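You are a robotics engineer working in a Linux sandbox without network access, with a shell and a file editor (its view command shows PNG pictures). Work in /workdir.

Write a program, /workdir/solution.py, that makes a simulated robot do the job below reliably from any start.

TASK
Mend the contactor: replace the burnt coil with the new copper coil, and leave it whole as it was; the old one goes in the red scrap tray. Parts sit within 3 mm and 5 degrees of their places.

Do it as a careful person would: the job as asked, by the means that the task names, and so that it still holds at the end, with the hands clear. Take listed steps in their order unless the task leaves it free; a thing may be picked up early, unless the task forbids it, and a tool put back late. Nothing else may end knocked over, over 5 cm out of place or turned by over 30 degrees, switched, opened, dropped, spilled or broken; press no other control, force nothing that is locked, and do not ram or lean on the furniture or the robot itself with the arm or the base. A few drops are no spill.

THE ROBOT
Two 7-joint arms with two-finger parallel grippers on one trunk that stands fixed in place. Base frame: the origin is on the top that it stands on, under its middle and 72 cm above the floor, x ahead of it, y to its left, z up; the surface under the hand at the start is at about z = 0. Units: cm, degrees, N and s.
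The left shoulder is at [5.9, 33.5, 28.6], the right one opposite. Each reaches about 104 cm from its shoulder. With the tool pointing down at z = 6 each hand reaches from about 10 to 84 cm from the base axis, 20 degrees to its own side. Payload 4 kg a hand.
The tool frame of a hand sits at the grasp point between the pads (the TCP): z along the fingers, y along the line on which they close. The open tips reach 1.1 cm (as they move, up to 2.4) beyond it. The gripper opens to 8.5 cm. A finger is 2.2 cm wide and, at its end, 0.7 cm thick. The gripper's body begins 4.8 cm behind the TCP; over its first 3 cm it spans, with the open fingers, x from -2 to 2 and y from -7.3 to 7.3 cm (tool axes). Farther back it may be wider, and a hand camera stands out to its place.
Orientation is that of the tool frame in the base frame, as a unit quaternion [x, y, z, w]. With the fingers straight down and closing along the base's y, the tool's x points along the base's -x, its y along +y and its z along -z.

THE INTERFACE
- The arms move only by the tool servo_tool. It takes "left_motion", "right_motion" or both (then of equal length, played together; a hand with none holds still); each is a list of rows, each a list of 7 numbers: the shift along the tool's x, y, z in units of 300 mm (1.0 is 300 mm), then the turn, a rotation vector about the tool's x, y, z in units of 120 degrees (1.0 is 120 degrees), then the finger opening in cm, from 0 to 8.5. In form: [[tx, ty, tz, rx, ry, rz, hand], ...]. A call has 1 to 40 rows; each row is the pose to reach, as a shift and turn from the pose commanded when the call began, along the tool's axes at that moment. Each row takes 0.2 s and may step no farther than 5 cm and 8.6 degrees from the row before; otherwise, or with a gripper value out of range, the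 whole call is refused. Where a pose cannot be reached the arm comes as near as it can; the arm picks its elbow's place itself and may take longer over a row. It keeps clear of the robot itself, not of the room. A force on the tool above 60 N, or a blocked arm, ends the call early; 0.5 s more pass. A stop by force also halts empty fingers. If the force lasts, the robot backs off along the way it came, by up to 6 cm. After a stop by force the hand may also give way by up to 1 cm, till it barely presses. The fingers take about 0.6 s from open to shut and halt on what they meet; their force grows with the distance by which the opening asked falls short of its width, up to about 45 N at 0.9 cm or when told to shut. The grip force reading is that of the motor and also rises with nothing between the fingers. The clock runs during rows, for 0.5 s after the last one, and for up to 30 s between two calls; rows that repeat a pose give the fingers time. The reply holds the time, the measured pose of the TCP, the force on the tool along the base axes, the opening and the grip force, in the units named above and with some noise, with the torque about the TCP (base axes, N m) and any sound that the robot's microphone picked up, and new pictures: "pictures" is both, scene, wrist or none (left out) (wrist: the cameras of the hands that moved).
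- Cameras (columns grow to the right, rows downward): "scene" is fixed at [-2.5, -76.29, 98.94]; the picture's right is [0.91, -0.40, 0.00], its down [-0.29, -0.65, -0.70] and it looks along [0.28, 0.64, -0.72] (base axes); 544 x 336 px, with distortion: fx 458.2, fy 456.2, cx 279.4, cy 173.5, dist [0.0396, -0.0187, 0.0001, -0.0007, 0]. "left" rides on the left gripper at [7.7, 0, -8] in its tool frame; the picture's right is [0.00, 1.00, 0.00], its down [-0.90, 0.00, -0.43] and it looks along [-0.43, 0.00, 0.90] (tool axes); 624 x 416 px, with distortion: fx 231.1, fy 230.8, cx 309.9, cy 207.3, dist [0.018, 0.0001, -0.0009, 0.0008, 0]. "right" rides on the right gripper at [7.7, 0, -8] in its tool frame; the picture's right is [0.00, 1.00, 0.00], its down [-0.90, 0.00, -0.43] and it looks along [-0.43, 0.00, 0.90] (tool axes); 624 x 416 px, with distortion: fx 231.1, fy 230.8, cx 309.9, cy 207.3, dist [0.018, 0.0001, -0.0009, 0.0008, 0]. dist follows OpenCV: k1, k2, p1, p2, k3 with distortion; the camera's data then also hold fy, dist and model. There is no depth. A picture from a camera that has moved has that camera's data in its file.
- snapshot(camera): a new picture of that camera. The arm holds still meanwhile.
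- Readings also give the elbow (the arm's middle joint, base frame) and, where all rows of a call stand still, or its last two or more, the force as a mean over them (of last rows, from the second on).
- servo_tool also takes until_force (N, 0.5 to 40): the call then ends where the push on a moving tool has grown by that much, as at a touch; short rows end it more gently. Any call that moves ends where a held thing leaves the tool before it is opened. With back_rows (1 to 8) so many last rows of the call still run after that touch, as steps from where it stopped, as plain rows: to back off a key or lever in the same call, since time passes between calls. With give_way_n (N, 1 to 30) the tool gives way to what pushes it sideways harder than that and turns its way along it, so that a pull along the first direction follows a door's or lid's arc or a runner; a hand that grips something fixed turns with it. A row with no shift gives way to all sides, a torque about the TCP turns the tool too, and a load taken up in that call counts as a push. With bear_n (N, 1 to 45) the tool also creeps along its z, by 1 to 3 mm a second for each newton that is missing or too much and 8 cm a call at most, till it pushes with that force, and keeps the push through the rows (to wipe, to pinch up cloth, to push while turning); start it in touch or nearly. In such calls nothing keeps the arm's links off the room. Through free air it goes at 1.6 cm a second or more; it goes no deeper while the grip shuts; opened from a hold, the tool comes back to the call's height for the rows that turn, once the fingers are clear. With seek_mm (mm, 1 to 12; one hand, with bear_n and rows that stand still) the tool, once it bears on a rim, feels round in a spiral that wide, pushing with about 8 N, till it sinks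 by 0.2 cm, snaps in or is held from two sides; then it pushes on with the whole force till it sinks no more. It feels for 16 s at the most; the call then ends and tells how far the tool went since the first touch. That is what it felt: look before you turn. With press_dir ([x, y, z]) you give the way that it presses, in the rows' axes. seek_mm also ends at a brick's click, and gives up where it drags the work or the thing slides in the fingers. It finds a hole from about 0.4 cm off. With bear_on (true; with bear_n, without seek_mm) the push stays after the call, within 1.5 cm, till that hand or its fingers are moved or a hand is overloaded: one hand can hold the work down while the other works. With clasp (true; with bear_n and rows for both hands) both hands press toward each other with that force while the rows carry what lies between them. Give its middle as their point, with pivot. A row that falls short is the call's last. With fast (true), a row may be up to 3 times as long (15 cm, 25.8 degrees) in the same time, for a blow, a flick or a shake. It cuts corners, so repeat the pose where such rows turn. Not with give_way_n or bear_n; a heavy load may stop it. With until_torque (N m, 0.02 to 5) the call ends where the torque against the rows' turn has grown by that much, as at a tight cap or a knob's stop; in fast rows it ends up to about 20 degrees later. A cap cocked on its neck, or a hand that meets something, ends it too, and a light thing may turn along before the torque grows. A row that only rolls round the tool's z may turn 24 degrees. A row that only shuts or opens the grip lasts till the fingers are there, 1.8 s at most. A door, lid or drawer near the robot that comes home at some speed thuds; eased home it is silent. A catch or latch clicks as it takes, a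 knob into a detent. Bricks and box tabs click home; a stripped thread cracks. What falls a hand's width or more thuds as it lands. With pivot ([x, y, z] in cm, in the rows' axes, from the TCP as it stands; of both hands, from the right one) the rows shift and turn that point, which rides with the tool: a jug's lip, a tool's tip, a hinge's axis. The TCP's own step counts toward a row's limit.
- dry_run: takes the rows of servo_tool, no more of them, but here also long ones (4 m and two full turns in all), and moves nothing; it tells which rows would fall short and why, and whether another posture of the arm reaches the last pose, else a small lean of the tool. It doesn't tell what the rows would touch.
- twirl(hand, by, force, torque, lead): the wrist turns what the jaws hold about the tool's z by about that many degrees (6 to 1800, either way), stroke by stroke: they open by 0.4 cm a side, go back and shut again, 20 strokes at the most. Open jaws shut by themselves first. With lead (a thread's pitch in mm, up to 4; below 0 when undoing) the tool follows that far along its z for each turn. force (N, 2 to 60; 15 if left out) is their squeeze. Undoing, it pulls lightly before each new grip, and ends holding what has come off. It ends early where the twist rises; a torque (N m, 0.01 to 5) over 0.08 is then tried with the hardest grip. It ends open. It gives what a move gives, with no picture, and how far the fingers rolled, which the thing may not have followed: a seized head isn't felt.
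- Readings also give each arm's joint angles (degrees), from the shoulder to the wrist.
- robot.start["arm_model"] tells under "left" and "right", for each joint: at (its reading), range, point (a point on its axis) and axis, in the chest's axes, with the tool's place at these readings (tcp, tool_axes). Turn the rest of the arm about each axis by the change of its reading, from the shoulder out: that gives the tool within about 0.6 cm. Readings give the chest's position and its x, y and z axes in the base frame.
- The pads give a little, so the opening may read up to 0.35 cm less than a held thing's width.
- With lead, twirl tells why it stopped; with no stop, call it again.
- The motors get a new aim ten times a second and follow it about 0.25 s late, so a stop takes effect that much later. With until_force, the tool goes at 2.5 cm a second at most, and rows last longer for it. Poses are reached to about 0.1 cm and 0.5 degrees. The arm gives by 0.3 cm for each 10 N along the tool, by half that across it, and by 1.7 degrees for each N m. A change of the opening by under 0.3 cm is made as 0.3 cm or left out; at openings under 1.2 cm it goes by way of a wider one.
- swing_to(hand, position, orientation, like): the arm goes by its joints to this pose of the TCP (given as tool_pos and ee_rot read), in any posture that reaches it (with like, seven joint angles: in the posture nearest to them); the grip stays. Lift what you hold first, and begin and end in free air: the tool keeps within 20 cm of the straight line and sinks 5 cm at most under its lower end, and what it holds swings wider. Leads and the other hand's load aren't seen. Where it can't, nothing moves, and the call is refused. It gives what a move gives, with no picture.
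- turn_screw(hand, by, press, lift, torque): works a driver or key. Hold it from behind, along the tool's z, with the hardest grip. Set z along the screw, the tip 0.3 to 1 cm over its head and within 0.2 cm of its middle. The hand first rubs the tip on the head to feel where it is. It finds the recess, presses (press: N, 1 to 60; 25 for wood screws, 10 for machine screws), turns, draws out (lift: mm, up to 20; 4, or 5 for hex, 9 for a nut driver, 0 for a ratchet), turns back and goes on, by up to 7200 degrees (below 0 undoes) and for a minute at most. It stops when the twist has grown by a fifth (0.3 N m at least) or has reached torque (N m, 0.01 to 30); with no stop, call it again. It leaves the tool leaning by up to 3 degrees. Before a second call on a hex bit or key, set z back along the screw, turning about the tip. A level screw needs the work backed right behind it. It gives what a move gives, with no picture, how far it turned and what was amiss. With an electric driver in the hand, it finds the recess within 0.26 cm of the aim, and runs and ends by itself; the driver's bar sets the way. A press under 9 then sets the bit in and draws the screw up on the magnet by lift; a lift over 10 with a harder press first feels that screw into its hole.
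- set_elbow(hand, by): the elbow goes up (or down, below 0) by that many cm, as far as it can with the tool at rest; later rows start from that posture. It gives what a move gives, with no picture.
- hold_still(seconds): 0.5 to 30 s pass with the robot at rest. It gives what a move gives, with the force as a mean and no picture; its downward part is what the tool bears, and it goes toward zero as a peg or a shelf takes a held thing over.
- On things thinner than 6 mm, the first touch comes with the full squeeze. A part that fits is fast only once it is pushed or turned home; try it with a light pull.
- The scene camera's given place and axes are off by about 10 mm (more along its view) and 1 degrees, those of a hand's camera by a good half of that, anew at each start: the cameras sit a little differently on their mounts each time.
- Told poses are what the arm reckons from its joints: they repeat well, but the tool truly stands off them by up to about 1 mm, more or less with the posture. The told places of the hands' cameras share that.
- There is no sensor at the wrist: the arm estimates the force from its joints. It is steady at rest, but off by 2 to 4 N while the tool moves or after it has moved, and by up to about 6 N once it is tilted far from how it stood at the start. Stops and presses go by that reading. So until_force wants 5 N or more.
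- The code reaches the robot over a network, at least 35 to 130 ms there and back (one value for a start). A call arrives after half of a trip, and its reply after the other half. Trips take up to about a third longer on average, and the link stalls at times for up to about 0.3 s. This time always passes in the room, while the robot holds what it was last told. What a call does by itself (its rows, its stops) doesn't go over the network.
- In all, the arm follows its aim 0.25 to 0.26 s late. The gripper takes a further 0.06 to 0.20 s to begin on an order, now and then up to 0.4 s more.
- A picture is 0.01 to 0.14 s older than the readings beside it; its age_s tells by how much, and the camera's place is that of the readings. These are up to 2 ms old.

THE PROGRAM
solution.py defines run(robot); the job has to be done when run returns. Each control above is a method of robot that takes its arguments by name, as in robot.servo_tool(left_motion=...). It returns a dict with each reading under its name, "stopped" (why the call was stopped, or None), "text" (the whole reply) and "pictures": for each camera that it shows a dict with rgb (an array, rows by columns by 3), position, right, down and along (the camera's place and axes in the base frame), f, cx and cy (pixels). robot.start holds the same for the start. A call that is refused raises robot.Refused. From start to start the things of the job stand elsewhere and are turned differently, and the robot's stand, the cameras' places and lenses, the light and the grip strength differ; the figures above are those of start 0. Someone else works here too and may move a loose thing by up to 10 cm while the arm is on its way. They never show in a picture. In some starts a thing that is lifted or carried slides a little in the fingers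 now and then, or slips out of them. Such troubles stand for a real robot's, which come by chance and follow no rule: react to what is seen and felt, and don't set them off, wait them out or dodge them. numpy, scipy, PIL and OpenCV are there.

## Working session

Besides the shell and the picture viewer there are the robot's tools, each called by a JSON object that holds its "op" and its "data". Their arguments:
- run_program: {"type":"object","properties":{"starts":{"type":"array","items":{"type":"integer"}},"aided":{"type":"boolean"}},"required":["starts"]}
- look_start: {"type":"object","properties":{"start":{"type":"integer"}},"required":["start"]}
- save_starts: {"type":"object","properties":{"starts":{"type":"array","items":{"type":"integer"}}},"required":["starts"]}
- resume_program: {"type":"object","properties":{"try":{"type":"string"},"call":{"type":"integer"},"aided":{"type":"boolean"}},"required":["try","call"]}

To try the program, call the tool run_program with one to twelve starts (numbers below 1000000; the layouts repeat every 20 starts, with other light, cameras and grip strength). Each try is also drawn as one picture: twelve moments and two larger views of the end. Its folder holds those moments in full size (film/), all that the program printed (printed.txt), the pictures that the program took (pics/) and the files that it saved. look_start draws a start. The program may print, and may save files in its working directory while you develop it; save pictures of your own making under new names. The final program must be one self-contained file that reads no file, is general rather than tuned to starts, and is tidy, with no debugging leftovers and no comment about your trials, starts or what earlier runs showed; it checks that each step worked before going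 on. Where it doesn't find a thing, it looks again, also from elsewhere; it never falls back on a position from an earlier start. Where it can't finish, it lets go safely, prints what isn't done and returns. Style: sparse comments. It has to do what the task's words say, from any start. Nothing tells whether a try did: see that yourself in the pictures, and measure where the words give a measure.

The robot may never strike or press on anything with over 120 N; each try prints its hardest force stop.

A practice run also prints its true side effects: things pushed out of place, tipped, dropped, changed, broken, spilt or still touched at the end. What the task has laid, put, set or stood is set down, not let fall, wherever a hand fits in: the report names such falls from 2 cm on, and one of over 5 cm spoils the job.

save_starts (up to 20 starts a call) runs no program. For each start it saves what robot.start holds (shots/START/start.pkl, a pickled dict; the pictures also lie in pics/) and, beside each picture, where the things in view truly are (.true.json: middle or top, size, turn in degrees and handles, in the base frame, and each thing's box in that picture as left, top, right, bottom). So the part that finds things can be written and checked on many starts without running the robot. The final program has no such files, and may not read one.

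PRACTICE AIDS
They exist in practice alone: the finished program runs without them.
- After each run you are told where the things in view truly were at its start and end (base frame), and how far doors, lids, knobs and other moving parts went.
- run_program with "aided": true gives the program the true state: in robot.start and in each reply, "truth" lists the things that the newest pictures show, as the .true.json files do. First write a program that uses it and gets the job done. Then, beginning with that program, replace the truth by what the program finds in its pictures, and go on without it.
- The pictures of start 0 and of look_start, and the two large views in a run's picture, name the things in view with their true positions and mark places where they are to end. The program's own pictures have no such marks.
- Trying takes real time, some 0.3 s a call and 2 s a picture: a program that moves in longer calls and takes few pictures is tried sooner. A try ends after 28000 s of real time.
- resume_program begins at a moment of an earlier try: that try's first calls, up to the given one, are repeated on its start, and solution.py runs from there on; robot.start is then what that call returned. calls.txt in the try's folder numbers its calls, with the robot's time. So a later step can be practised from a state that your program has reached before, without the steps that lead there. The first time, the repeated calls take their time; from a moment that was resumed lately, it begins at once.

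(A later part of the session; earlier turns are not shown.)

```bash
cd /workdir && cat src/50_things.py src/60_bench.py
```

```text
# ---------------------------------------------------------------- the things of the job

def yawed(ups, step, span=360):
    """Orientations that turn each of a thing's directions upward, at every yaw."""
    tips = [from_vector(unit(np.cross(up, UP) + [1e-6, 0, 0]) * np.radians(lean_of(up))) for up in unit(np.array(ups))]
    return [turn('z', yaw) @ tip for tip in tips for yaw in range(0, span, step)]


class Thing:
    """Something that stands flat; its pose is that of the middle of its foot."""

    def __init__(self, name, shape):
        self.name, self.shape, self.solid = name, shape, shape
        self.pose = self.last_seen = None
        self.rests = yawed([UP], 10, 180)
        self.half = np.zeros(3)

    def lose(self):
        self.pose, self.last_seen = None, self.pose or self.last_seen

    def height(self, R):
        return np.abs(R[2]) @ self.half


Grip = collections.namedtuple('Grip', 'tool width cost square')


class Part(Thing):
    """A part of the contactor; its pose is that of its middle."""

    def __init__(self, name, shape, size, seat, lead, depth):
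        super().__init__(name, shape)
        self.half, self.seat, self.lead = np.array(size) / 2, Pose(seat * UP), lead
        self.solid = Shape().box(*size[:2], -self.half[2], self.half[2])
        self.round = size[0] == size[1]
        if self.round:
            self.twins = [turn('z', yaw) @ turn('x', flip) for yaw in range(0, 360, 30) for flip in (0, 180)]
            self.rests = [np.eye(3)] + yawed([[1, 0, 0]], 15, 180)
            self.leans = yawed([turn('y', tilt)[2] for tilt in (15, 30, 45, 60, 75)], 20)
        else:
            self.twins = [np.eye(3), turn('z', 180)]
            self.rests = yawed([UP, -UP], 15, 180) + yawed([[1, 0, 0], [0, 1, 0]], 15)
            heights = np.linspace(-0.98, 0.98, 45)
            self.leans = yawed([turn('z', 68.75 * k % 180) @ [np.sqrt(1 - z * z), 0, z]
                                for k, z in enumerate(heights)], 20)
        self.grips = list(self.ways_to_grip(depth))

    def ways_to_grip(self, depth):
        """Square grips come along the part's axis, as seating needs; the others are for righting it."""
        for yaw, pitch in itertools.product(range(0, 360, 30 if self.round else 90), range(0, 360, 15)):
            R, width = pointing_down([0, 0, 0], yaw, pitch).R, 2 * self.half[int(yaw % 180 == 0)]
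            holds = [(deep, aside, cost + 12 * abs(aside) + 10 * (width > 7), False)
                     for deep, cost in ((0.7, 12), (0.2, 18), (-0.5, 45)) for aside in (0, -0.5, 0.5)]
            if pitch % 180 == 0 if self.round else pitch == yaw % 180 == 0:
                holds.append((depth, 0, 0, True))
            for deep, aside, cost, square in holds:
                yield Grip(Pose(R @ [aside, 0, deep - fingertip(width)], R), width, cost, square)

    def twin_near(self, pose, R):
        """The same placing of the part, with its axes as near as may be to the given ones."""
        if self.round:
            axis = pose.R[:, 2] * np.sign(pose.R[:, 2] @ R[:, 2] + 1e-9)
            return Pose(pose.p, Rotation.align_vectors([axis], [R[:, 2]])[0].as_matrix() @ R)
        return Pose(pose.p, max((pose.R @ twin for twin in self.twins), key=lambda each: np.trace(each @ R.T)))

    def tidy(self, pose):
        """For a round part: axes with z upward and y level."""
        if not self.round:
            return pose
        axis = pose.R[:, 2] * np.sign(pose.R[2, 2] + 1e-9)
        yaw = np.degrees(np.arctan2(axis[1], axis[0])) if lean_of(axis) > 5 else 0
        return self.twin_near(pose, turn('z', yaw) @ turn('y', lean_of(axis)))


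def lettering(pose, view):
    """The pattern of the print on the head's top."""
    face = lattice(np.linspace(-1.9, 1.9, 29), np.linspace(-2.6, 2.6, 39), [3.2])
    grey = np.log(sample(view.tones, view.project(pose(face)))[:, 0, 0] + 6).reshape(29, 39)
    return unit((cv2.GaussianBlur(grey, (0, 0), 0.8) - cv2.GaussianBlur(grey, (0, 0), 3)).ravel())


# ---------------------------------------------------------------- knowing where everything is

class Bench:
    def __init__(self, robot):
        self.arms = [Arm(robot, 'right'), Arm(robot, 'left')]
        self.board = Thing('board', BOARD)
        self.base = Thing('contactor base', BASE)
        self.tray = Thing('scrap tray', TRAY)
        self.head = Part('head', HEAD, (7.6, 5.6, 6.8), seat=7.05, lead=1.3, depth=0.7)
        self.spring = Part('spring', SPRING, (2.72, 2.72, 2.0), seat=6.26, lead=0.45, depth=0.3)
        self.old = Part('burnt coil', BURNT_COIL, (3.8, 4.4, 3.2), seat=4.08, lead=2.25, depth=-0.1)
        self.new = Part('new coil', NEW_COIL, (3.8, 4.4, 3.2), seat=4.08, lead=2.25, depth=-0.1)
        self.parts = [self.head, self.spring, self.old, self.new]
        self.things = [self.base, self.tray, *self.parts]
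        self.print = None

    def other(self, arm):
        return self.arms[arm is self.arms[0]]

    def screens(self, but):
        """What may hide a thing."""
        return [(thing.shape, thing.pose) for thing in self.things
                if thing.pose and thing is not but and thing.shape.opaque]

    def obstacles(self, but=None):
        fixed = [(DESK, Pose()), (TRUNK, Pose())]
        if self.board.pose:
            fixed += [(BOARD, self.board.pose), (LEAFLET, self.board.pose @ Pose([14, 0, 0], turn('y', 19)))]
        return fixed + [(thing.solid, thing.pose) for thing in self.things if thing.pose and thing is not but]

    def room(self, shape, pose, but=None):
        return min(clearance(shape, pose, *obstacle) for obstacle in self.obstacles(but))

    def level(self, places):
        """The height of the flat surface under each place."""
        level = np.zeros(places.shape[:-1])
        for thing, z in ((self.board, 0), (self.tray, 0.4), (self.base, PLATE_TOP)):
            if thing.pose:
                inside = (np.abs(thing.pose.inverse()(places)) < thing.shape.size / 2)[..., :2].all(axis=-1)
                level = np.where(inside, BOARD_TOP + z, level)
        return level

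    def seated(self, part):
        if not part.pose or self.arm.load is part:
            return False
        seat = self.base.pose @ part.seat
        pose = part.pose if part is self.head else part.twin_near(part.pose, seat.R)
        return pose.near(seat, 0.3, 5)

    # ---- moving about

    def go(self, arm, goal):
        """Takes the hand and its load over to a pose, high enough to clear everything."""
        bodies = [(gripper(arm.gap, whole=True), Pose())] + ([(arm.load.solid, arm.in_hand)] if arm.load else [])
        lowest = min(arm.aim.p[2], goal.p[2]) if all(thing.pose for thing in self.things) else 17
        for height in np.arange(min(lowest, 24), 24.5, 0.5):
            a, b = (pose.at_height(max(height, pose.p[2])) for pose in (arm.aim, goal))
            if all(clearance(shape, pose @ offset, *obstacle) > 1.4 for pose in arm.between(a, b)
                   for shape, offset in bodies for obstacle in self.obstacles(arm.load)[2:]):
                break
        arm.glide(a)
        arm.travel(b)
        arm.glide(goal)

    def park(self, arm):
        if not arm.parked:
            if arm.outward * arm.aim.p[1] < 44:
                self.go(arm, arm.doorstep)
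            self.go(arm, pointing_down([21, 57 * arm.outward, 22], 45 * arm.outward))
            arm.parked = True

    def use(self, arm):
        self.park(self.other(arm))
        self.arm = arm
        if arm.parked:
            arm.travel(arm.doorstep)

    def look_round(self, place, count, height=13.0):
        """Pictures of a place from up to count sides."""
        views = []
        for arm in (self.arm, self.other(self.arm)):
            for yaw, pitch in ((0, 0), (60, 0), (-55, 0), (120, 0), (0, -20), (0, 20), (45, 20), (180, 0)):
                pose = pointing_down(place, yaw * arm.outward, pitch).backed(height - 2)
                if (len(views) < count and not self.other(arm).load and arm.model.posture(pose) is not None
                        and self.room(gripper(arm.gap, whole=True), pose, arm.load) > 1.5):
                    self.use(arm)
                    self.go(arm, pose)
                    views.append(arm.look())
        return views

    # ---- getting the bearings

    def find_contactor(self):
        tiles = lattice(np.arange(18, 52, 7.5), np.arange(-30, 35, 7.5), [BOARD_TOP])
        for yaws, x, y in (([0], 30, 22), (range(-90, 90, 6), 34, 14), (range(-90, 90, 6), 26, 12)):
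            for arm in self.arms:
                self.use(arm)
                arm.travel(pointing_down([x, y * arm.outward, 24]))
                guesses = [Pose(tile, turn('z', yaw)) for tile in tiles for yaw in yaws]
                seen = search(CONTACTOR, guesses, shifts_within(3.75, 0.75), [arm.look()], spread=UPRIGHT)
                if seen.edges > 0.45 and seen.colour > 0.6 and seen.length > 300:
                    return seen.pose.at_height(BOARD_TOP)
        raise Setback('the contactor is not in sight')

    def calibrate(self, arm, rough):
        """Finds how the hand's camera sits, from the contactor as seen from several sides."""
        self.use(arm)
        views = []
        for shift, yaw, pitch in (([2, 0, 19], 0, 0), ([0, 0, 15], 50, 0), ([0, 0, 15], -45, 0), ([-2, 0, 15], 0, -20)):
            pose = pointing_down(rough.p + shift, yaw * arm.outward, pitch)
            if arm.model.posture(pose) is not None:
                arm.travel(pose)
                views.append(arm.look())
        places = [search(CONTACTOR, [rough], shifts_within(3, 0.5, 2), [view], spread=UPRIGHT).pose.p for view in views]
        rows = np.vstack([np.hstack([np.eye(3), -view.camera.R]) for view in views] + [[0, 0, 10, 0, 0, 0]])
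        first = np.linalg.lstsq(rows, np.r_[np.ravel(places), 10 * BOARD_TOP], rcond=None)[0]
        arm.mount.correct(np.r_[first[3:], 0, 0, 0])
        pose = fit(CONTACTOR, Pose(first[:3], rough.R).at_height(BOARD_TOP), views,
                   reaches=(8, 6, 5, 4, 3, 2, 2, 1.5), mount=arm.mount)
        if len(views) < 3 or Sighting(CONTACTOR, pose, views).edges < 0.6:
            arm.mount.correct(-arm.mount.error)
            raise Setback(f'the {arm.side} camera could not be set true')
        return pose, views

    def take_bearings(self):
        pose, views = self.find_contactor(), []
        for arm in (self.arm, self.other(self.arm)):
            pose, more = self.calibrate(arm, pose)
            views += more
        self.base.pose = pose
        for part in (self.head, self.spring, self.old):
            part.pose = pose @ part.seat
        self.print = lettering(self.head.pose, views[-len(more)])
        self.board.pose = search(BOARD, [pose], shifts_within(8), views, self.screens(None)).pose
        for thing in (self.tray, self.new):
            self.find(thing, views)

    # ---- keeping track

    def standing(self, thing, pose):
        """The pose laid flat on the surface under it, where it is nearly so."""
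        axis = np.abs(pose.R[2]).argmax()
        up = pose.R[:, axis] * np.sign(pose.R[2, axis])
        if thing is self.spring and axis < 2:
            up = unit(UP - pose.R[:, 2] * pose.R[2, 2])
        R = from_vector(unit(np.cross(up, UP)) * np.radians(lean_of(up))) @ pose.R
        heights = [self.level(pose.p) + (thing.half[axis] if thing in self.parts else 0)]
        if thing in self.parts and axis == 2 and np.linalg.norm((pose.p - self.base.pose.p)[:2]) < 0.3:
            heights.append((self.base.pose @ thing.seat).p[2])
        flat = [Pose(pose.p, R).at_height(z) for z in heights]
        return next((each for each in flat if each.near(pose, 0.25, 5)), None)

    def confirm(self, thing, views, reach=0.8):
        """Looks for a thing near its known pose: True if it is there, None if that place is hidden."""
        others = self.screens(thing)
        seen = Sighting(thing.shape, thing.pose, views, others)
        if seen.length < 0.3 * Sighting(thing.shape, thing.pose, views).length or seen.length < 50:
            return None
        flat = thing not in self.parts or self.standing(thing, thing.pose)
        spread = RESTING if flat else np.array([0.1, 0.1, 0.1, 0.02, 0.02, 0.02])
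        seen = max(Sighting(thing.shape, fit(thing.shape, thing.pose, views, others, spread, (4, 3, 2, 1.5)), views, others),
                   search(thing.shape, [thing.pose], shifts_within(reach, 0.2), views, others, spread),
                   key=lambda each: each.merit)
        if seen.sure:
            self.note(thing, seen.pose, views)
        return seen.sure

    def note(self, thing, pose, views):
        if thing is self.head:
            for view in views:
                if pose.R[:, 2] @ unit(view.camera.p - pose.p) > 0.6:
                    pattern = lettering(pose, view)
                    if pattern[::-1] @ self.print > pattern @ self.print + 0.25:
                        pose = pose @ Pose(R=turn('z', 180))
        thing.pose = thing.tidy(pose) if thing in self.parts else pose

    def check(self, thing, view):
        """Insists that a thing is still where it was, as far as the picture tells."""
        if self.confirm(thing, [view]) is False:
            thing.lose()
            raise Setback(f'the {thing.name} is not where it was')

    def identify(self, thing, place, views, thorough):
        """The best sighting of a thing about a place: lying flat, or if thorough in any pose."""
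        others = self.screens(thing)
        level = BOARD_TOP if thing not in self.parts else self.level(place)
        guesses = [Pose(place, R).at_height(level + thing.height(R)) for R in thing.rests]
        shifts = shifts_within(0.2 * thing.shape.size.max() + 1.2, 0.5)
        best = search(thing.shape, guesses, shifts, views, others, FREE if thorough and thing in self.parts else RESTING)
        if thorough and thing in self.parts and not (best.edges > 0.7 and self.standing(thing, best.pose)):
            guesses = [Pose(place, R) for R in thing.rests + thing.leans]
            best = max(best, search(thing.shape, guesses, shifts_within(1.5, 0.5, 1.5), views, others, FREE, 25),
                       key=lambda each: each.merit)
        return best

    def places(self, middle, across, along):
        """Where a thing's middle may be: on a flat surface, or higher up on the contactor."""
        grid = middle * [1, 1, 0] + lattice(np.arange(-across, across, 0.8), np.arange(-along, along, 0.8), [0])
        grid += self.level(grid)[:, None] * UP
        raised = grid[grid[:, 2] > BOARD_TOP + 1]
        grid = np.vstack([grid] + [raised + z * UP for z in np.arange(1, 7.5)])
        return grid[self.board.pose.inverse()(grid)[:, 0] < 15]

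    def find(self, thing, views=()):
        """Searches for a thing: round where it was last seen, then all over the board and beside it."""
        lookouts = [(thing.last_seen.p * [1, 1, 0] + 6 * UP, 2)] if thing.last_seen and not views else []
        lookouts += [(self.board.pose([x, y, 8]), 1) for x in (0, -9) for y in (-14, 14, -30, 30, 0)]
        views, tried = list(views), []
        grid = self.places(self.board.pose.p, 26, 48) + max(thing.half.min(), 1) * UP
        for lookout in [None] * bool(views) + lookouts:
            if lookout:
                views = views[-4:] + self.look_round(*lookout)
            for place in seeds(thing.shape, grid, views, self.screens(thing), 3):
                if any(np.linalg.norm(place - each) < 2.5 for each in tried):
                    continue
                tried.append(place)
                close = self.look_round(place, 3 if thing in self.parts else 1)
                for place in seeds(thing.shape, grid[np.linalg.norm(grid - place, axis=1) < 5], close,
                                   self.screens(thing), 1) if close else ():
                    seen = self.identify(thing, place, close, True)
                    if seen.sure:
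                        return self.note(thing, thing in self.parts and self.standing(thing, seen.pose) or seen.pose, close)
        raise Setback(f'the {thing.name} is not to be found')

    def review(self):
        """After a setback: finds what is lost and makes sure of the rest."""
        for thing in self.things:
            if not thing.pose:
                self.find(thing)
        for thing in self.things:
            if self.confirm(thing, self.look_round(thing.pose.p, 1)) is False:
                thing.lose()
                self.find(thing)
```

```bash
cd /workdir && cat runs/009_start0/solution.py | sed -n 1,400p; ls runs | head -50; ls dev
```

```text
"""Replace a contactor's burnt coil. Lengths in cm, angles in degrees, forces in N."""
import itertools

import cv2
import numpy as np
from scipy.optimize import least_squares
from scipy.spatial.transform import Rotation

UP = np.array([0.0, 0.0, 1.0])
DOWN = np.diag([-1.0, 1.0, -1.0])


class Trouble(Exception):
    """A step that cannot be finished."""


class Dropped(Exception):
    """The held part has left the fingers."""


def turn(axis, degrees):
    return Rotation.from_euler(axis, degrees, degrees=True).as_matrix()


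def from_vector(radians):
    return Rotation.from_rotvec(radians).as_matrix()


def to_vector(matrix):
    return Rotation.from_matrix(matrix).as_rotvec()


def angle_of(matrix):
    return np.degrees(np.linalg.norm(to_vector(matrix)))


def unit(v):
    return v / np.maximum(np.linalg.norm(v, axis=-1, keepdims=True), 1e-9)


class Pose:
    def __init__(self, p=(0, 0, 0), R=None):
        self.p = np.array(p, float)
        self.R = np.eye(3) if R is None else np.array(R, float)

    def __matmul__(self, other):
        return Pose(self.p + self.R @ other.p, self.R @ other.R)

    def __add__(self, shift):
        return Pose(self.p + shift, self.R)

    def __call__(self, points):
        return np.asarray(points) @ self.R.T + self.p

    def inverse(self):
        return Pose(-self.R.T @ self.p, self.R.T)

    def at_height(self, z):
        return Pose([self.p[0], self.p[1], z], self.R)


def pointing_down(p, yaw=0.0, pitch=0.0):
    return Pose(p, turn('z', yaw) @ DOWN @ turn('y', pitch))


# ---------------------------------------------------------------- arm postures

ELBOW_HEIGHT = 50.0
SHELF_UNDERSIDE = 67.5
USUAL_POSTURE = np.array([-10.0, 55.0, -80.0, 110.0, 55.0, 75.0, 60.0])


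class Kinematics:
    """The joint model of one arm, used to keep its elbow out and below the wall shelf."""

    def __init__(self, start, side):
        model = start['arm_model'][side]
        chest = Pose(start['chest position'], np.array(start['chest axes']).T)
        self.outward = 1 if side == 'left' else -1
        self.at = np.array(model['at'])
        self.points = chest(model['point'])
        self.axes = unit(np.array(model['axis']) @ chest.R.T)
        self.tool = chest @ Pose(model['tcp'], np.array(model['tool_axes']).T)
        self.limits = np.array(model['range']).T + [[3], [-3]]
        self.shoulder = self.points[1]
        self.upper, self.fore, self.hand = np.linalg.norm(
            np.diff([*self.points[1::2], self.tool.p], axis=0), axis=1)

    def forward(self, joints):
        """Tool positions, tool axes, elbows and wrists for rows of joint angles."""
        turns = np.radians(np.atleast_2d(joints) - self.at)
        R, t, places = np.tile(np.eye(3), (len(turns), 1, 1)), np.zeros((len(turns), 3)), []
        for point, axis, angle in zip(self.points, self.axes, turns.T):
            places.append(R @ point + t)
            R = R @ from_vector(angle[:, None] * axis)
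            t = places[-1] - R @ point
        return R @ self.tool.p + t, R @ self.tool.R, places[3], places[5]

    def pose(self, joints):
        p, R, _, _ = self.forward(joints)
        return Pose(p[0], R[0])

    def elbow_for(self, pose, swivel=None):
        reach = pose.p - self.hand * pose.R[:, 2] - self.shoulder
        length = min(np.linalg.norm(reach), self.upper + self.fore - 0.1)
        along = unit(reach)
        run = (self.upper ** 2 - self.fore ** 2 + length ** 2) / (2 * length)
        centre, radius = self.shoulder + run * along, np.sqrt(max(self.upper ** 2 - run ** 2, 1))
        up = unit(UP - along[2] * along)
        if swivel is None:
            swivel = np.arccos(np.clip((ELBOW_HEIGHT - centre[2]) / (radius * up[2]), -0.3, 0.9))
        side = self.outward * np.cross(up, along)
        return centre + radius * (np.cos(swivel) * up + np.sin(swivel) * side)

    def solve(self, pose, seed=USUAL_POSTURE, swivel=None):
        """Joint angles for a tool pose, or None where it is out of reach."""
        elbow = self.elbow_for(pose, swivel)

        def errors(joints):
            p, R, elbows, _ = self.forward(joints)
            return np.hstack([p - pose.p, 30 * to_vector(R @ pose.R.T), 0.05 * (elbows - elbow)])

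        def slopes(joints):
            rows = errors(joints + np.vstack([np.zeros(7), 1e-3 * np.eye(7)]))
            return (rows[1:] - rows[0]).T / 1e-3

        low, high = self.limits.copy()
        low[6], high[6] = -540, 540
        joints = least_squares(lambda q: errors(q)[0], np.clip(seed, low + 1, high - 1), slopes,
                               bounds=(low, high), max_nfev=40, ftol=1e-4).x
        joints[6] = (joints[6] + 180) % 360 - 180
        left = errors(joints)[0]
        if np.linalg.norm(left[:6]) > 0.15 or abs(joints[6]) > self.limits[1, 6]:
            return None
        return joints

    def posture(self, pose):
        joints = self.solve(pose)
        if joints is None:
            return None
        elbow = self.forward(joints)[2][0]
        return joints if 38 < elbow[2] < ELBOW_HEIGHT + 5 else None

    def way_out(self, joints, goal):
        """Postures that lead from any posture to the usual one at goal, never nearer to the shelf."""
        edges = np.arange(25.0, 45.0, 2.5)[:, None]

        def room(places):
            return np.hypot(np.maximum(edges - places[:, 0], 0),
                            np.maximum(SHELF_UNDERSIDE - places[:, 2], 0))

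        (tcp0,), (R0,), elbow0, wrist0 = self.forward(joints)

        def cost(a, b):
            share = np.linspace(0, 1, 25)[:, None]
            tcp, R, elbow, wrist = self.forward(a + share * (b - a))
            stray = np.linalg.norm(tcp - tcp[0] - share * (tcp[-1] - tcp[0]), axis=1)
            faults = [3 * (np.minimum(room(elbow0), 10) - room(elbow)),
                      3 * (np.minimum(room(wrist0), 9) - room(wrist)),
                      min(tcp[0, 2], tcp[-1, 2]) - 3 - tcp[:, 2],
                      tcp[:, 0] - max(tcp0[0], 36) - 0.5,
                      min(self.outward * tcp0[1], 20) - self.outward * tcp[:, 1],
                      min(self.outward * elbow0[0, 1], 10) - self.outward * elbow[:, 1],
                      18 - np.linalg.norm((tcp - self.shoulder)[:, :2], axis=1),
                      45 - elbow[:, 2], stray - 12, 20 * (R[:, 2, 2] + 0.85)]
            return sum(np.maximum(f, 0).max() ** 2 for f in faults) + 0.003 * np.abs(b - a).max()

        def stations(share):
            pose = Pose(tcp0 + share * (goal.p - tcp0), R0)
            found = [self.solve(pose, seed, swivel) for swivel in np.radians(np.arange(-75, 76, 15))
                     for seed in ([joints, USUAL_POSTURE] if swivel > 0 else [joints])]
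            return [q for q in found if q is not None]

        best = [(0.0, [np.array(joints)])]
        for layer in (stations(0), stations(0.2), stations(0.5), stations(1), [self.posture(goal)]):
            longer = [min(((total + cost(way[-1], q) + 0.05, way + [q]) for total, way in best),
                          key=lambda item: item[0]) for q in layer]
            best += longer
        return best[-1][1][1:]


# ---------------------------------------------------------------- moving an arm

class Arm:
    def __init__(self, robot, side):
        self.robot, self.side = robot, side
        self.joints = Kinematics(robot.start, side)
        self.outward = self.joints.outward
        self.reply = robot.start
        self.aim = self.pose
        self.opening = 8.5
        self.holding = False
        self.parked = False

    def reading(self, name):
        return self.reply[f'{self.side}_{name}']

    @property
    def pose(self):
        return Pose(self.reading('tool_pos'), Rotation.from_quat(self.reading('ee_rot')).as_matrix())

    @property
    def gap(self):
        return self.reading('finger_gap')

    @property
    def push(self):
        return self.reading('contact_force')[2]

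    def _take(self, reply, aim):
        self.reply, self.parked = reply, False
        self.aim = self.pose if reply['stopped'] else aim
        return reply['stopped']

    def move(self, goal=None, opening=None, step=2.0, hold=1, **options):
        """A straight move; tells why it was stopped, if it was."""
        goal = goal or self.aim
        if opening is not None:
            self.opening = opening
        way = self.aim.inverse() @ goal
        spin = np.degrees(to_vector(way.R))
        count = int(max(1, np.ceil(np.linalg.norm(way.p) / step), np.ceil(np.linalg.norm(spin) / 6)))
        count = min(count, 40 - hold)
        rows = [[*map(float, np.r_[way.p / 30, spin / 120] * min(k + 1, count) / count), float(self.opening)]
                for k in range(count + hold)]
        return self._take(self.robot.servo_tool(**{f'{self.side}_motion': rows}, **options), goal)

    def swing(self, goal, posture):
        reply = self.robot.swing_to(hand=self.side, position=goal.p.tolist(), like=posture.tolist(),
                                    orientation=Rotation.from_matrix(goal.R).as_quat().tolist())
        return self._take(reply, goal)

    def angles(self, pose):
        yaw, pitch, roll = Rotation.from_matrix(pose.R @ DOWN).as_euler('ZYX', degrees=True)
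        return np.array([self.outward * ((self.outward * yaw + 100) % 360 - 100), pitch, roll])

    def route(self, start, goal):
        """Poses and postures along the straight way, near enough for the swings between them."""
        a, b = self.angles(start), self.angles(goal)
        stops = []
        for share in np.linspace(0, 1, 2 + int(np.linalg.norm(goal.p - start.p) / 4 + np.abs(b - a).max() / 30)):
            R = Rotation.from_euler('ZYX', a + share * (b - a), degrees=True).as_matrix() @ DOWN
            pose = Pose(start.p + share * (goal.p - start.p), R)
            posture = self.joints.posture(pose)
            if posture is not None:
                stops.append((pose, posture))
        if posture is None:
            return None
        route, now = [], np.array(self.reading('joint angles'))
        while stops:
            k = max(i for i, (_, q) in enumerate(stops) if i == 0 or self.straight(now, q))
            route.append(stops[k])
            now, stops = stops[k][1], stops[k + 1:]
        return route

    def straight(self, a, b):
        share = np.linspace(0, 1, 9)[:, None]
        tcp, R, elbow, _ = self.joints.forward(a + share * (b - a))
        stray = tcp - tcp[0] - share * (tcp[-1] - tcp[0])
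        lean = R[:, :, 2] - unit(R[0, :, 2] + share * (R[-1, :, 2] - R[0, :, 2]))
        return (np.abs(stray).max() < 1.5 and stray[:, 2].min() > -0.4 and np.abs(lean).max() < 0.1
                and elbow[:, 2].max() < max(elbow[0, 2], ELBOW_HEIGHT + 5) + 0.5)

    def travel(self, goal):
        route = self.route(self.aim, goal)
        if route is None:
            raise Trouble(f'the {self.side} hand cannot reach {goal.p.round(1)}')
        for pose, posture in route:
            stopped = self.swing(pose, posture)
            if stopped:
                raise Trouble(stopped)

    def unfold(self):
        goal = pointing_down([27, 38 * self.outward, 22])
        for posture in self.joints.way_out(np.array(self.reading('joint angles')), goal):
            stopped = self.swing(self.joints.pose(posture), posture)
            if stopped:
                raise Trouble(stopped)

    def park(self):
        if self.parked:
            return
        if self.aim.p[2] < 17:
            self.move(self.aim.at_height(17), step=3)
        if self.outward * self.aim.p[1] < 36:
            self.travel(pointing_down([28, 38 * self.outward, 22]))
        self.travel(pointing_down([21, 57 * self.outward, 22], 45 * self.outward))
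        self.parked = True
import pickle
np.set_printoptions(suppress=True,precision=2,linewidth=200)
KNOWN={}; N=[0]
import builtins
def print(*a):
    t=' '.join(map(str,a)); open('log.txt','a').write(t+'\n')
    if any(k in t for k in('LOST','MOVED','REFUSED')): builtins.print(t[:300])
_take=Arm._take
def take(s,reply,aim):
    r=_take(s,reply,aim); p=s.pose
    ex=[l for l in reply['text'].split('\n') if not l.startswith(('left','right','chest','clock','stops so'))]
    print('t=%.1f'%reply['clock'],s.side,'p',p.p,'err',p.p-aim.p,'rot',np.degrees(to_vector(p.R@aim.R.T)),'F',s.reading('contact_force'),'gap',s.gap,'gf',s.reading('finger_force'),'elb',s.reading('elbow'),ex or '')
    if r and 'as much as was asked' not in r:
        snap(s,'stopped'); s.robot.hold_still(seconds=1); snap(s,'stopped2'); snap(s,'stopped3','scene'); raise Trouble(r)
    return r
Arm._take=take
def snap(s,name,cam=None):
    r=s.robot.snapshot(camera=cam or s.side)
    pic=r['pictures'][cam or s.side]; N[0]+=1
    pickle.dump(dict(pic=pic,tcp=(s.pose.p,s.pose.R),truth=r.get('truth'),gap=s.gap,side=s.side),open('%02d_%s.pkl'%(N[0],name),'wb'))
    note(r,name)
def note(r,tag):
    for x in r.get('truth') or []:
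        if 'centre' in x and any(k in x['name'] for k in('coil','head','spring','tray','base')):
            if KNOWN.get(x['name'])!=x: print('      TRUTH',tag,x['name'],x['centre'],x['yaw'],x['tilt'],x['foot_top_z'])
            KNOWN[x['name']]=x
def xy(n): return np.array(KNOWN[n]['centre'][:2]+[0.])
def Z(z): return np.array([0,0,z])
PD=pointing_down
def pick(a,name,dz,yawoff,opening,shut,lo=-90,tag=''):
    for k in range(4):
        c=xy(name); yaw=(KNOWN[name]['yaw']+yawoff-lo)%180+lo if yawoff is not None else 0
        z=KNOWN[name]['foot_top_z'][0]+dz
        a.travel(PD(c+Z(max(z+6.5,12)),yaw)); a.move(opening=opening); snap(a,tag+'_over')
        if np.linalg.norm(xy(name)-c)>0.2: print('MOVED',name); continue
        a.move(PD(c+Z(z),yaw),step=1.5); snap(a,tag+'_pre')
        if np.linalg.norm(xy(name)-c)>0.2: print('MOVED LATE',name); a.move(a.aim.at_height(13)); continue
        a.move(opening=shut,hold=3); snap(a,tag+'_grip')
        return z
def inhand(a,name):
    x=KNOWN[name]; P=a.pose
    o=np.array(x['centre'])-P.p
    print('      INHAND',name,P.R.T@o,'tilt',x['tilt'],'yaw',x['yaw'])
    return o,x['foot_top_z'][0]-P.p[2]
def carry(a,name,to,zfoot,clear,opening,tag,yaw=0,release=True):
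    a.move(a.aim+Z(1.6),step=0.3)
    a.move(a.aim.at_height(clear),step=1.5); snap(a,tag+'_up'); o,f=inhand(a,name)
    a.travel(PD([to[0],to[1],clear],yaw)); snap(a,tag+'_there'); o,f=inhand(a,name)
    t=PD([to[0]-o[0],to[1]-o[1],zfoot-f],yaw)
    if release:
        a.move(t+Z(0.9 if zfoot!=3.4 else 2.6),step=1.5)
        snap(a,tag+'_low'); inhand(a,name)
        a.move(t+Z(-0.5),step=0.25,until_force=6); snap(a,tag+'_down'); inhand(a,name)
        a.move(opening=opening,hold=2)
        a.move(a.aim.at_height(max(12,a.aim.p[2]+6)),step=2); snap(a,tag+'_left')
    return t
def run(robot):
    try: job(robot)
    except Trouble as e: print('LOST',e)
    except robot.Refused as e: print('REFUSED',e)
def job(robot):
    note(robot.start,'start')
    L=Arm(robot,'left'); R=Arm(robot,'right')
    L.unfold(); R.unfold(); R.park()
    h=xy('contactor head')
    for a in (L,R):
        sg=a.outward
        if a is R: a.travel(PD([28,38*sg,22]))
        a.travel(PD([30,22*sg,22])); snap(a,'survey')
        a.travel(PD(h+[2,0,20])); snap(a,'cal0')
        a.travel(PD(h+[0,0,16],50*sg)); snap(a,'cal1')
        a.travel(PD(h+[0,0,16],-45*sg)); snap(a,'cal2')
        a.travel(PD(h+[-2,0,16],0,-20)); snap(a,'cal3')
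        if a is L: L.park()
    pick(R,'contactor head',4.7,90,7.5,0,tag='head')
    carry(R,'contactor head',h+[3,-13,0],0.9,14,7.5,'head')
    pick(R,'return spring',3.0,None,4.6,2.6,tag='spring')
    carry(R,'return spring',h+[2,10.5,0] if np.linalg.norm(xy('new copper coil')-h-[2,10.5,0])>8 else h+[-8.5,-12,0],0.9,12,4.4,'spring')
    pick(R,'burnt coil',3.9,90,6.0,0,tag='burnt')
    carry(R,'burnt coil',xy('red scrap tray'),1.3,13.5,6,'burnt')
    c=xy('new copper coil')
    a=L if np.linalg.norm(c+Z(36)-[5.9,33.5,28.6])>25.5 else R
    if a is L: R.park(); L.travel(PD([28,38,22]))
    pick(a,'new copper coil',3.9,90,6.2,0,lo=-60 if a is L else -120,tag='new')
    carry(a,'new copper coil',h,3.4,11,6,'new')
    if a is L: L.park(); R.travel(PD([28,-38,22]))
    pick(R,'return spring',3.0,None,4.6,2.6,tag='spring2')
    carry(R,'return spring',xy('new copper coil'),6.2,12,4.4,'spring2')
    pick(R,'contactor head',4.7,90,7.5,0,tag='head2')
    t=carry(R,'contactor head',h,4.6,14,7.5,'head2',release=False)
    R.move(t+Z(2),step=1); snap(R,'head2_low'); inhand(R,'contactor head')
    R.move(t+Z(-2.2),step=0.2,until_force=40); snap(R,'head2_down'); inhand(R,'contactor head')
    R.move(t); R.move(opening=7.5,hold=2); R.move(PD(h+Z(17))); snap(R,'end')
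    R.park()
002_start1
003_start0
004_start0
005_start0
006_start0
007_start13
007_start2
007_start6
008_start13
008_start2
008_start6
009_start0
009_start1
009_start10
009_start11
009_start12
009_start14
009_start3
009_start4
009_start5
009_start7
009_start8
009_start9
010_start15
010_start16
010_start17
010_start18
010_start19
010_start20
010_start40
010_start60
a1.py
a2.py
c1.py
c2.py
e1.py
e2.py
e3.py
e4.py
e5.py
g1.py
g2.py
g3.py
g4.py
kin.py
lg.py
lib0.py
lib2.py
mont.py
mounts.pkl
t1.py
t_kin.py
vis.py
```

View /workdir/start0/pics/000_scene.png

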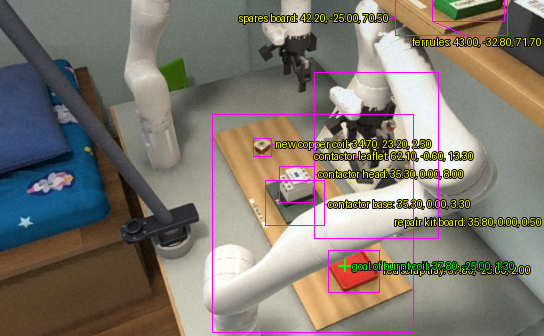

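```bash
cd /workdir && cat dev/vis.py && cat dev/mont.py && ls runs/009_start0 runs/009_start0/pics | head -120
```

```text
import sys,pickle,glob,os,time
exec(''.join(open('/workdir/src/'+f).read() for f in sorted(os.listdir('/workdir/src')) if f<'65'))
np.set_printoptions(suppress=True,precision=3,linewidth=200)
def load(f,mounts):
    d=pickle.load(open(f,'rb')); v=View(d['pic'],mounts[d['side']],Pose(*d['tcp']),d['gap']); v.side=d['side']; v.name=f
    v.truth={t['name']:t for t in d['truth'] or [] if 'centre' in t}; v.raw=v.rgb.clip(0,255).astype(np.uint8); v.gap=d['gap']; v.tool=v.fingers[1]; return v
def draw(v,items,scale=4,size=110,others=(),gain=1,grip=False,at=None):
    c=v.project(items[0][1].p if at is None else at).round().astype(int); x0,y0=c-size//2
    M=np.array([[scale,0,-x0*scale],[0,scale,-y0*scale]],float)
    im=cv2.warpAffine(np.ascontiguousarray(v.raw[:,:,::-1]),M,(size*scale,size*scale),flags=cv2.INTER_CUBIC)
    if gain!=1: im=(255*(im/255.)**(1/gain)).astype(np.uint8)
    for sh,P in items:
        idx,n,t,w,_=v.match(sh,P,[*others,*[i for i in items if i[0] is not sh]],3)
        px=v.project(P(sh.edges[idx,0]))
        for p,q,ww in zip(px,t,w):
            a=((p-[x0,y0])*scale).round().astype(int); ok=np.linalg.norm(p-q)<0.8 and ww>0.3
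            cv2.circle(im,tuple(map(int,a)),1,(0,255,0) if ok else (0,0,255),-1)
    if grip:
        for lo,hi in gripper(v.gap).boxes:
            cs=np.array(list(itertools.product(*zip(lo,hi)))); px=(v.project(v.tool(cs))-[x0,y0])*scale
            for i,j in itertools.combinations(range(8),2):
                if bin(i^j).count('1')==1: cv2.line(im,tuple(map(int,px[i])),tuple(map(int,px[j])),(255,255,0),1)
    cv2.putText(im,v.name[-28:-4],(3,14),0,0.45,(0,255,255),1)
    return im
def sheet(ims,cols,out='v/a.png'):
    while len(ims)%cols: ims.append(ims[0]*0)
    cv2.imwrite(out,np.vstack([np.hstack(ims[i:i+cols]) for i in range(0,len(ims),cols)]))
def adjust(build,d,free,groups,reaches,mounts_free=True):
    """groups: dicts with pose, views, spread, others"""
    for reach in reaches:
        S=build(d); D=[(build({**d,k:d[k]+1e-5}).edges[:,0]-S.edges[:,0])/1e-5 for k in free]
        ms=[]
        for g in groups:
            for v in g['views']:
                if not any(v.mount is m for m in ms): ms.append(v.mount)
        n=len(free)+6*len(groups)+6*len(ms); H=np.zeros((n,n)); b=np.zeros(n); tot=[]
        for gi,g in enumerate(groups):
            P=g['pose']; a=len(free)+6*gi; A=g.get('axes',np.eye(3))
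            for v in g['views']:
                idx,nr,t,w,_=v.match(S,P,g.get('others',()),reach)
                if not len(idx): continue
                X=P(S.edges[idx,0]); m,s=v.misses(X,nr,t); C=v.camera
                w=w/(1+(m/(0.3*reach))**2); tot+=list(m[w>0.3])
                J=np.hstack([np.array([(s*(Dk[idx]@P.R.T)).sum(1) for Dk in D]).T.reshape(len(idx),-1),s@A,np.cross(X-P.p,s)@A,-s@C.R,-np.cross(X-C.p,s)@C.R])
                c=len(free)+6*len(groups)+6*[m_ is v.mount for m_ in ms].index(True)
                ii=np.r_[np.arange(len(free)),a+np.arange(6),c+np.arange(6)].astype(int)
                H[np.ix_(ii,ii)]+=(J.T*w)@J; b[ii]+=J.T@(w*m)
            H[a+np.arange(6),a+np.arange(6)]+=g['spread']**-2.+1
        for k,m in enumerate(ms):
            c=len(free)+6*len(groups)+6*k+np.arange(6)
            if mounts_free: H[c,c]+=MOUNT_SPREAD**-2.; b[c]+=m.error*MOUNT_SPREAD**-2.
            else: H[c,c]+=1e14
        H[np.arange(len(free)),np.arange(len(free))]+=10
        st=-np.linalg.solve(H,b)
        d={**d,**{k:d[k]+st[i] for i,k in enumerate(free)}}
        for gi,g in enumerate(groups):
            s=st[len(free)+6*gi:][:6]; A=g.get('axes',np.eye(3)); g['pose']=Pose(g['pose'].p+A@s[:3],from_vector(A@s[3:])@g['pose'].R)
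        for k,m in enumerate(ms): m.correct(st[len(free)+6*len(groups)+6*k:][:6])
    print({k:round(float(x),3) for k,x in d.items()},'rms',np.std(tot),len(tot))
    return d
RUNS=sorted(glob.glob('runs/008_start*')+glob.glob('runs/009_start*'))
ALONG_Y=np.array([[1,0,0],[0,0,-1],[0,1,0.]])
def mounts(run):
    E=pickle.load(open('dev/mounts.pkl','rb'))[run]; M={}
    for s in E: M[s]=Mount(); M[s].correct(E[s])
    return M
def truepose(v,name,dyaw=0):
    t=v.truth[name]; return Pose(t['centre'],turn('z',t['yaw']+dyaw))
def pics(run,*pats): return [f for p in pats for f in sorted(glob.glob(f'{run}/[0-9][0-9]_{p}.pkl'))]

def support(S,P,V,o=()):
    s=Sighting(S,P,V,o); return s.edges,s.length/3
PAL=np.array([[90,150,200],[60,130,40],[60,60,60],[255,255,255],[0,120,255],[120,0,120],[0,0,255],[255,0,0]],float)
def labels(v): return (v.maps[...,:8].astype(float)@PAL).clip(0,255).astype(np.uint8)
import sys,pickle,numpy as np,cv2
# mont.py out cols scale [rot] files...
out,cols,scale=sys.argv[1],int(sys.argv[2]),float(sys.argv[3]); fs=sys.argv[4:]
rot=False; crop=None
if fs[0]=='rot': rot=True; fs=fs[1:]
if fs[0].startswith('crop='): crop=[int(x) for x in fs[0][5:].split(',')]; fs=fs[1:]
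ims=[]
for f in fs:
    im=pickle.load(open(f,'rb'))['pic']['rgb'][:,:,::-1] if f.endswith('.pkl') else cv2.imread(f)
    if crop: im=im[crop[1]:crop[3],crop[0]:crop[2]]
    if rot: im=im[::-1,::-1]
    im=cv2.resize(np.ascontiguousarray(im),None,fx=scale,fy=scale,interpolation=cv2.INTER_CUBIC if scale>=1 else cv2.INTER_AREA)
    cv2.putText(im,'/'.join(f.split('/')[-2:])[-32:],(3,14),0,0.45,(0,255,255),1)
    ims.append(im)
H=max(i.shape[0] for i in ims); W=max(i.shape[1] for i in ims)
ims=[np.pad(i,((0,H-i.shape[0]),(0,W-i.shape[1]),(0,0))) for i in ims]
while len(ims)%cols: ims.append(ims[0]*0)
cv2.imwrite(out,np.vstack([np.hstack(ims[i:i+cols]) for i in range(0,len(ims),cols)]))
runs/009_start0:
01_survey.pkl
02_cal0.pkl
03_cal1.pkl
04_cal2.pkl
05_cal3.pkl
06_survey.pkl
07_cal0.pkl
08_cal1.pkl
09_cal2.pkl
10_cal3.pkl
11_head_over.pkl
12_head_pre.pkl
13_head_grip.pkl
14_head_up.pkl
15_head_there.pkl
16_head_low.pkl
17_head_down.pkl
18_head_left.pkl
19_spring_over.pkl
20_spring_pre.pkl
21_spring_grip.pkl
22_spring_up.pkl
23_spring_there.pkl
24_spring_low.pkl
25_spring_down.pkl
26_spring_left.pkl
27_burnt_over.pkl
28_burnt_pre.pkl
29_burnt_grip.pkl
30_burnt_up.pkl
31_burnt_there.pkl
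32_burnt_low.pkl
33_burnt_down.pkl
34_burnt_left.pkl
35_new_over.pkl
36_new_pre.pkl
37_new_grip.pkl
38_new_up.pkl
39_new_there.pkl
40_new_low.pkl
41_new_down.pkl
42_new_left.pkl
43_spring2_over.pkl
44_spring2_pre.pkl
45_spring2_grip.pkl
46_spring2_up.pkl
47_spring2_there.pkl
48_spring2_low.pkl
49_spring2_down.pkl
50_spring2_left.pkl
51_head2_over.pkl
52_head2_pre.pkl
53_head2_grip.pkl
54_head2_up.pkl
55_head2_there.pkl
56_head2_low.pkl
57_head2_down.pkl
58_end.pkl
calls.txt
film
film.png
log.txt
pics
printed.txt
solution.py

runs/009_start0/pics:
000_left.json
000_left.png
000_right.json
000_right.png
000_scene.json
000_scene.png
009_left.json
009_left.png
012_left.json
012_left.png
014_left.json
014_left.png
017_left.json
017_left.png
021_left.json
021_left.png
032_right.json
032_right.png
035_right.json
035_right.png
037_right.json
037_right.png
040_right.json
040_right.png
044_right.json
044_right.png
047_right.json
047_right.png
050_right.json
050_right.png
052_right.json
052_right.png
056_right.json
056_right.png
058_right.json
058_right.png
060_right.json
060_right.png
063_right.json
063_right.png
066_right.json
066_right.png
070_right.json
070_right.png
072_right.json
072_right.png
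074_right.json
074_right.png
078_right.json
078_right.png
080_right.json
080_right.png
```

```bash
cd /workdir && cat dev/e5.py; sed -n 1,200p runs/010_start60/log.txt | cut -c1-220 | tail -40
```

```text
def job(robot):
    note(robot.start,'start')
    L=Arm(robot,'left'); R=Arm(robot,'right')
    L.unfold(); R.unfold(); L.park()
    h=xy('contactor head')
    pick(R,'contactor head',4.7,90,7.5,0,tag='head')
    f0=R.push; z0=R.pose.p[2]; out=[]
    for k in range(16):
        R.move(R.aim+Z(0.1),hold=2); out.append((round(R.pose.p[2]-z0,2),round(f0-R.push,1)))
        if 'pop' in R.reply['text']: break
    snap(R,'popped')
    builtins.print(' '.join('%.2f:%.0f'%o for o in out),KNOWN['contactor base']['centre'])
      TRUTH start new copper coil [34.7, 23.2, 2.5] 24.0 0 [0.9, 4.1]
      TRUTH start contactor head [35.3, 0.0, 8.0] -90.0 0 [4.6, 11.4]
      TRUTH start red scrap tray [37.8, -25.0, 2.0] -90.0 0 [0.9, 3.1]
      TRUTH start contactor base [35.3, 0.0, 3.3] -90.0 0 [0.9, 5.6]
t=2.9 left p [46.02 23.16 23.04] err [ 0.    0.04 -0.03] rot [ 0.18 -0.24  0.01] F [-1.0, 0.0, -0.5] gap 8.51 gf 0.0 elb [27.5, 47.3, 61.79] 
t=6.1 left p [27.01 37.97 21.96] err [ 0.01 -0.03 -0.04] rot [-0.   -0.   -0.11] F [-0.1, -0.8, 0.4] gap 8.51 gf 0.1 elb [17.49, 67.72, 49.52] 
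t=10.3 right p [ 26.99 -37.99  21.98] err [-0.01  0.01 -0.02] rot [ 0.12  0.11 -0.23] F [0.1, -1.5, 0.9] gap 8.51 gf 0.1 elb [17.39, -67.7, 49.5] 
t=12.7 left p [22.67 51.58 21.99] err [-0.04  0.01 -0.01] rot [-0.36  0.01  0.02] F [-0.4, 0.4, -0.3] gap 8.51 gf 0.1 elb [-3.78, 68.42, 49.19] 
t=13.9 left p [21.   57.03 22.03] err [0.   0.03 0.03] rot [-0.06 -0.15 -0.08] F [1.6, 0.2, 0.5] gap 8.51 gf 0.0 elb [-8.9, 66.31, 49.48] 
t=16.4 right p [ 30.29 -22.77  19.49] err [-0.03  0.03 -0.03] rot [-0.11  0.23 -0.23] F [-0.9, -1.8, 1.0] gap 8.51 gf 0.0 elb [35.19, -53.78, 50.69] 
t=19.0 right p [35.29  0.06 15.78] err [-0.01  0.06 -0.02] rot [-0.11  0.11  0.11] F [-0.8, -1.2, 0.5] gap 8.51 gf 0.1 elb [41.51, -30.39, 51.11] 
t=20.3 right p [35.29  0.04 15.77] err [-0.01  0.04 -0.03] rot [-0.11  0.11  0.11] F [-0.9, -1.5, 0.5] gap 7.52 gf 0.2 elb [41.5, -30.48, 51.09] 
t=22.2 right p [35.28 -0.03  9.28] err [-0.02 -0.03 -0.02] rot [-0.11  0.11  0.11] F [0.9, -0.8, 2.2] gap 7.52 gf 0.1 elb [42.99, -29.4, 48.2] 
t=24.2 right p [35.29  0.02  9.32] err [-0.01  0.02  0.02] rot [0.   0.11 0.11] F [0.2, -1.2, 3.3] gap 5.6 gf 37.2 elb [43.0, -29.39, 48.3] 
t=26.4 right p [35.29  0.02  9.32] err [-0.01  0.02 -0.08] rot [0.11 0.11 0.11] F [0.3, 0.0, -1.4] gap 5.6 gf 36.7 elb [43.0, -29.39, 48.3] 
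t=27.7 right p [35.29  0.02  9.32] err [-0.01  0.02 -0.18] rot [0.11 0.11 0.11] F [0.2, 0.1, -4.9] gap 5.6 gf 36.3 elb [43.0, -29.39, 48.3] 
t=28.9 right p [35.29  0.02  9.33] err [-0.01  0.02 -0.27] rot [0.11 0.11 0.11] F [0.5, -0.1, -7.5] gap 5.6 gf 36.1 elb [43.0, -29.39, 48.3] 
t=30.1 right p [35.29  0.02  9.33] err [-0.01  0.02 -0.37] rot [0.11 0.11 0.11] F [0.9, -0.5, -11.0] gap 5.6 gf 36.9 elb [43.0, -29.39, 48.3] 
t=31.4 right p [35.31  0.02  9.35] err [ 0.01  0.02 -0.45] rot [0.11 0.11 0.11] F [0.1, 0.0, -11.9] gap 5.6 gf 36.6 elb [43.01, -29.49, 48.32] 
t=32.6 right p [35.31  0.02  9.36] err [ 0.01  0.02 -0.54] rot [0.11 0.11 0.11] F [1.1, -0.1, -14.3] gap 5.6 gf 36.3 elb [43.01, -29.49, 48.32] 
t=33.9 right p [35.31  0.01  9.36] err [ 0.01  0.01 -0.64] rot [0.11 0.11 0.11] F [1.1, 0.1, -16.8] gap 5.6 gf 36.6 elb [43.01, -29.49, 48.32] 
t=35.1 right p [35.28 -0.01  9.37] err [-0.02 -0.01 -0.73] rot [0.11 0.11 0.11] F [0.9, -0.4, -18.8] gap 5.6 gf 36.1 elb [43.01, -29.49, 48.32] 
t=36.4 right p [35.2  -0.07  9.37] err [-0.1  -0.07 -0.83] rot [0.   0.34 0.11] F [-1.6, -1.2, -20.1] gap 5.6 gf 36.7 elb [43.01, -29.49, 48.32] 
t=37.6 right p [35.22 -0.03  9.48] err [-0.08 -0.03 -0.82] rot [0.   0.34 0.11] F [-1.0, 0.1, -21.7] gap 5.6 gf 36.6 elb [42.99, -29.51, 48.4] 
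t=38.9 right p [35.24 -0.01  9.55] err [-0.06 -0.01 -0.85] rot [0.   0.34 0.11] F [-0.9, -0.7, -23.8] gap 5.6 gf 36.7 elb [42.99, -29.51, 48.4] 
t=40.1 right p [35.32 -0.06  9.64] err [ 0.02 -0.06 -0.86] rot [0.   0.34 0.11] F [-0.8, -0.3, -24.3] gap 5.6 gf 36.2 elb [42.9, -29.48, 48.51] 
t=41.4 right p [35.28 -0.08  9.79] err [-0.02 -0.08 -0.81] rot [0.   0.34 0.11] F [-1.1, -0.8, -24.0] gap 5.6 gf 37.1 elb [42.91, -29.6, 48.59] 
t=42.6 right p [35.28 -0.07  9.87] err [-0.02 -0.07 -0.83] rot [0.   0.23 0.11] F [-0.7, -1.3, -24.5] gap 5.6 gf 37.1 elb [42.91, -29.6, 48.59] 
t=43.9 right p [35.28 -0.03  9.96] err [-0.02 -0.03 -0.84] rot [-0.11  0.23  0.11] F [-0.5, -0.6, -24.2] gap 5.6 gf 36.0 elb [42.79, -29.61, 48.71] 
t=45.1 right p [35.24 -0.1  10.04] err [-0.06 -0.1  -0.86] rot [-0.11  0.23  0.11] F [-0.6, -0.6, -24.4] gap 5.6 gf 36.6 elb [42.79, -29.61, 48.71] 
      TRUTH popped contactor head [35.3, -0.1, 8.7] -90.0 0 [5.3, 12.1]
      TRUTH popped contactor base [35.2, -0.1, 3.9] -90.0 0 [1.5, 6.3]
```

```bash
cd /workdir && python dev/mont.py v/a.png 3 0.8 runs/009_start0/{02_cal0,12_head_pre,18_head_left,20_spring_pre,28_burnt_pre,39_new_there,47_spring2_there,55_head2_there,58_end}.pkl
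```

```text
(no output)
```

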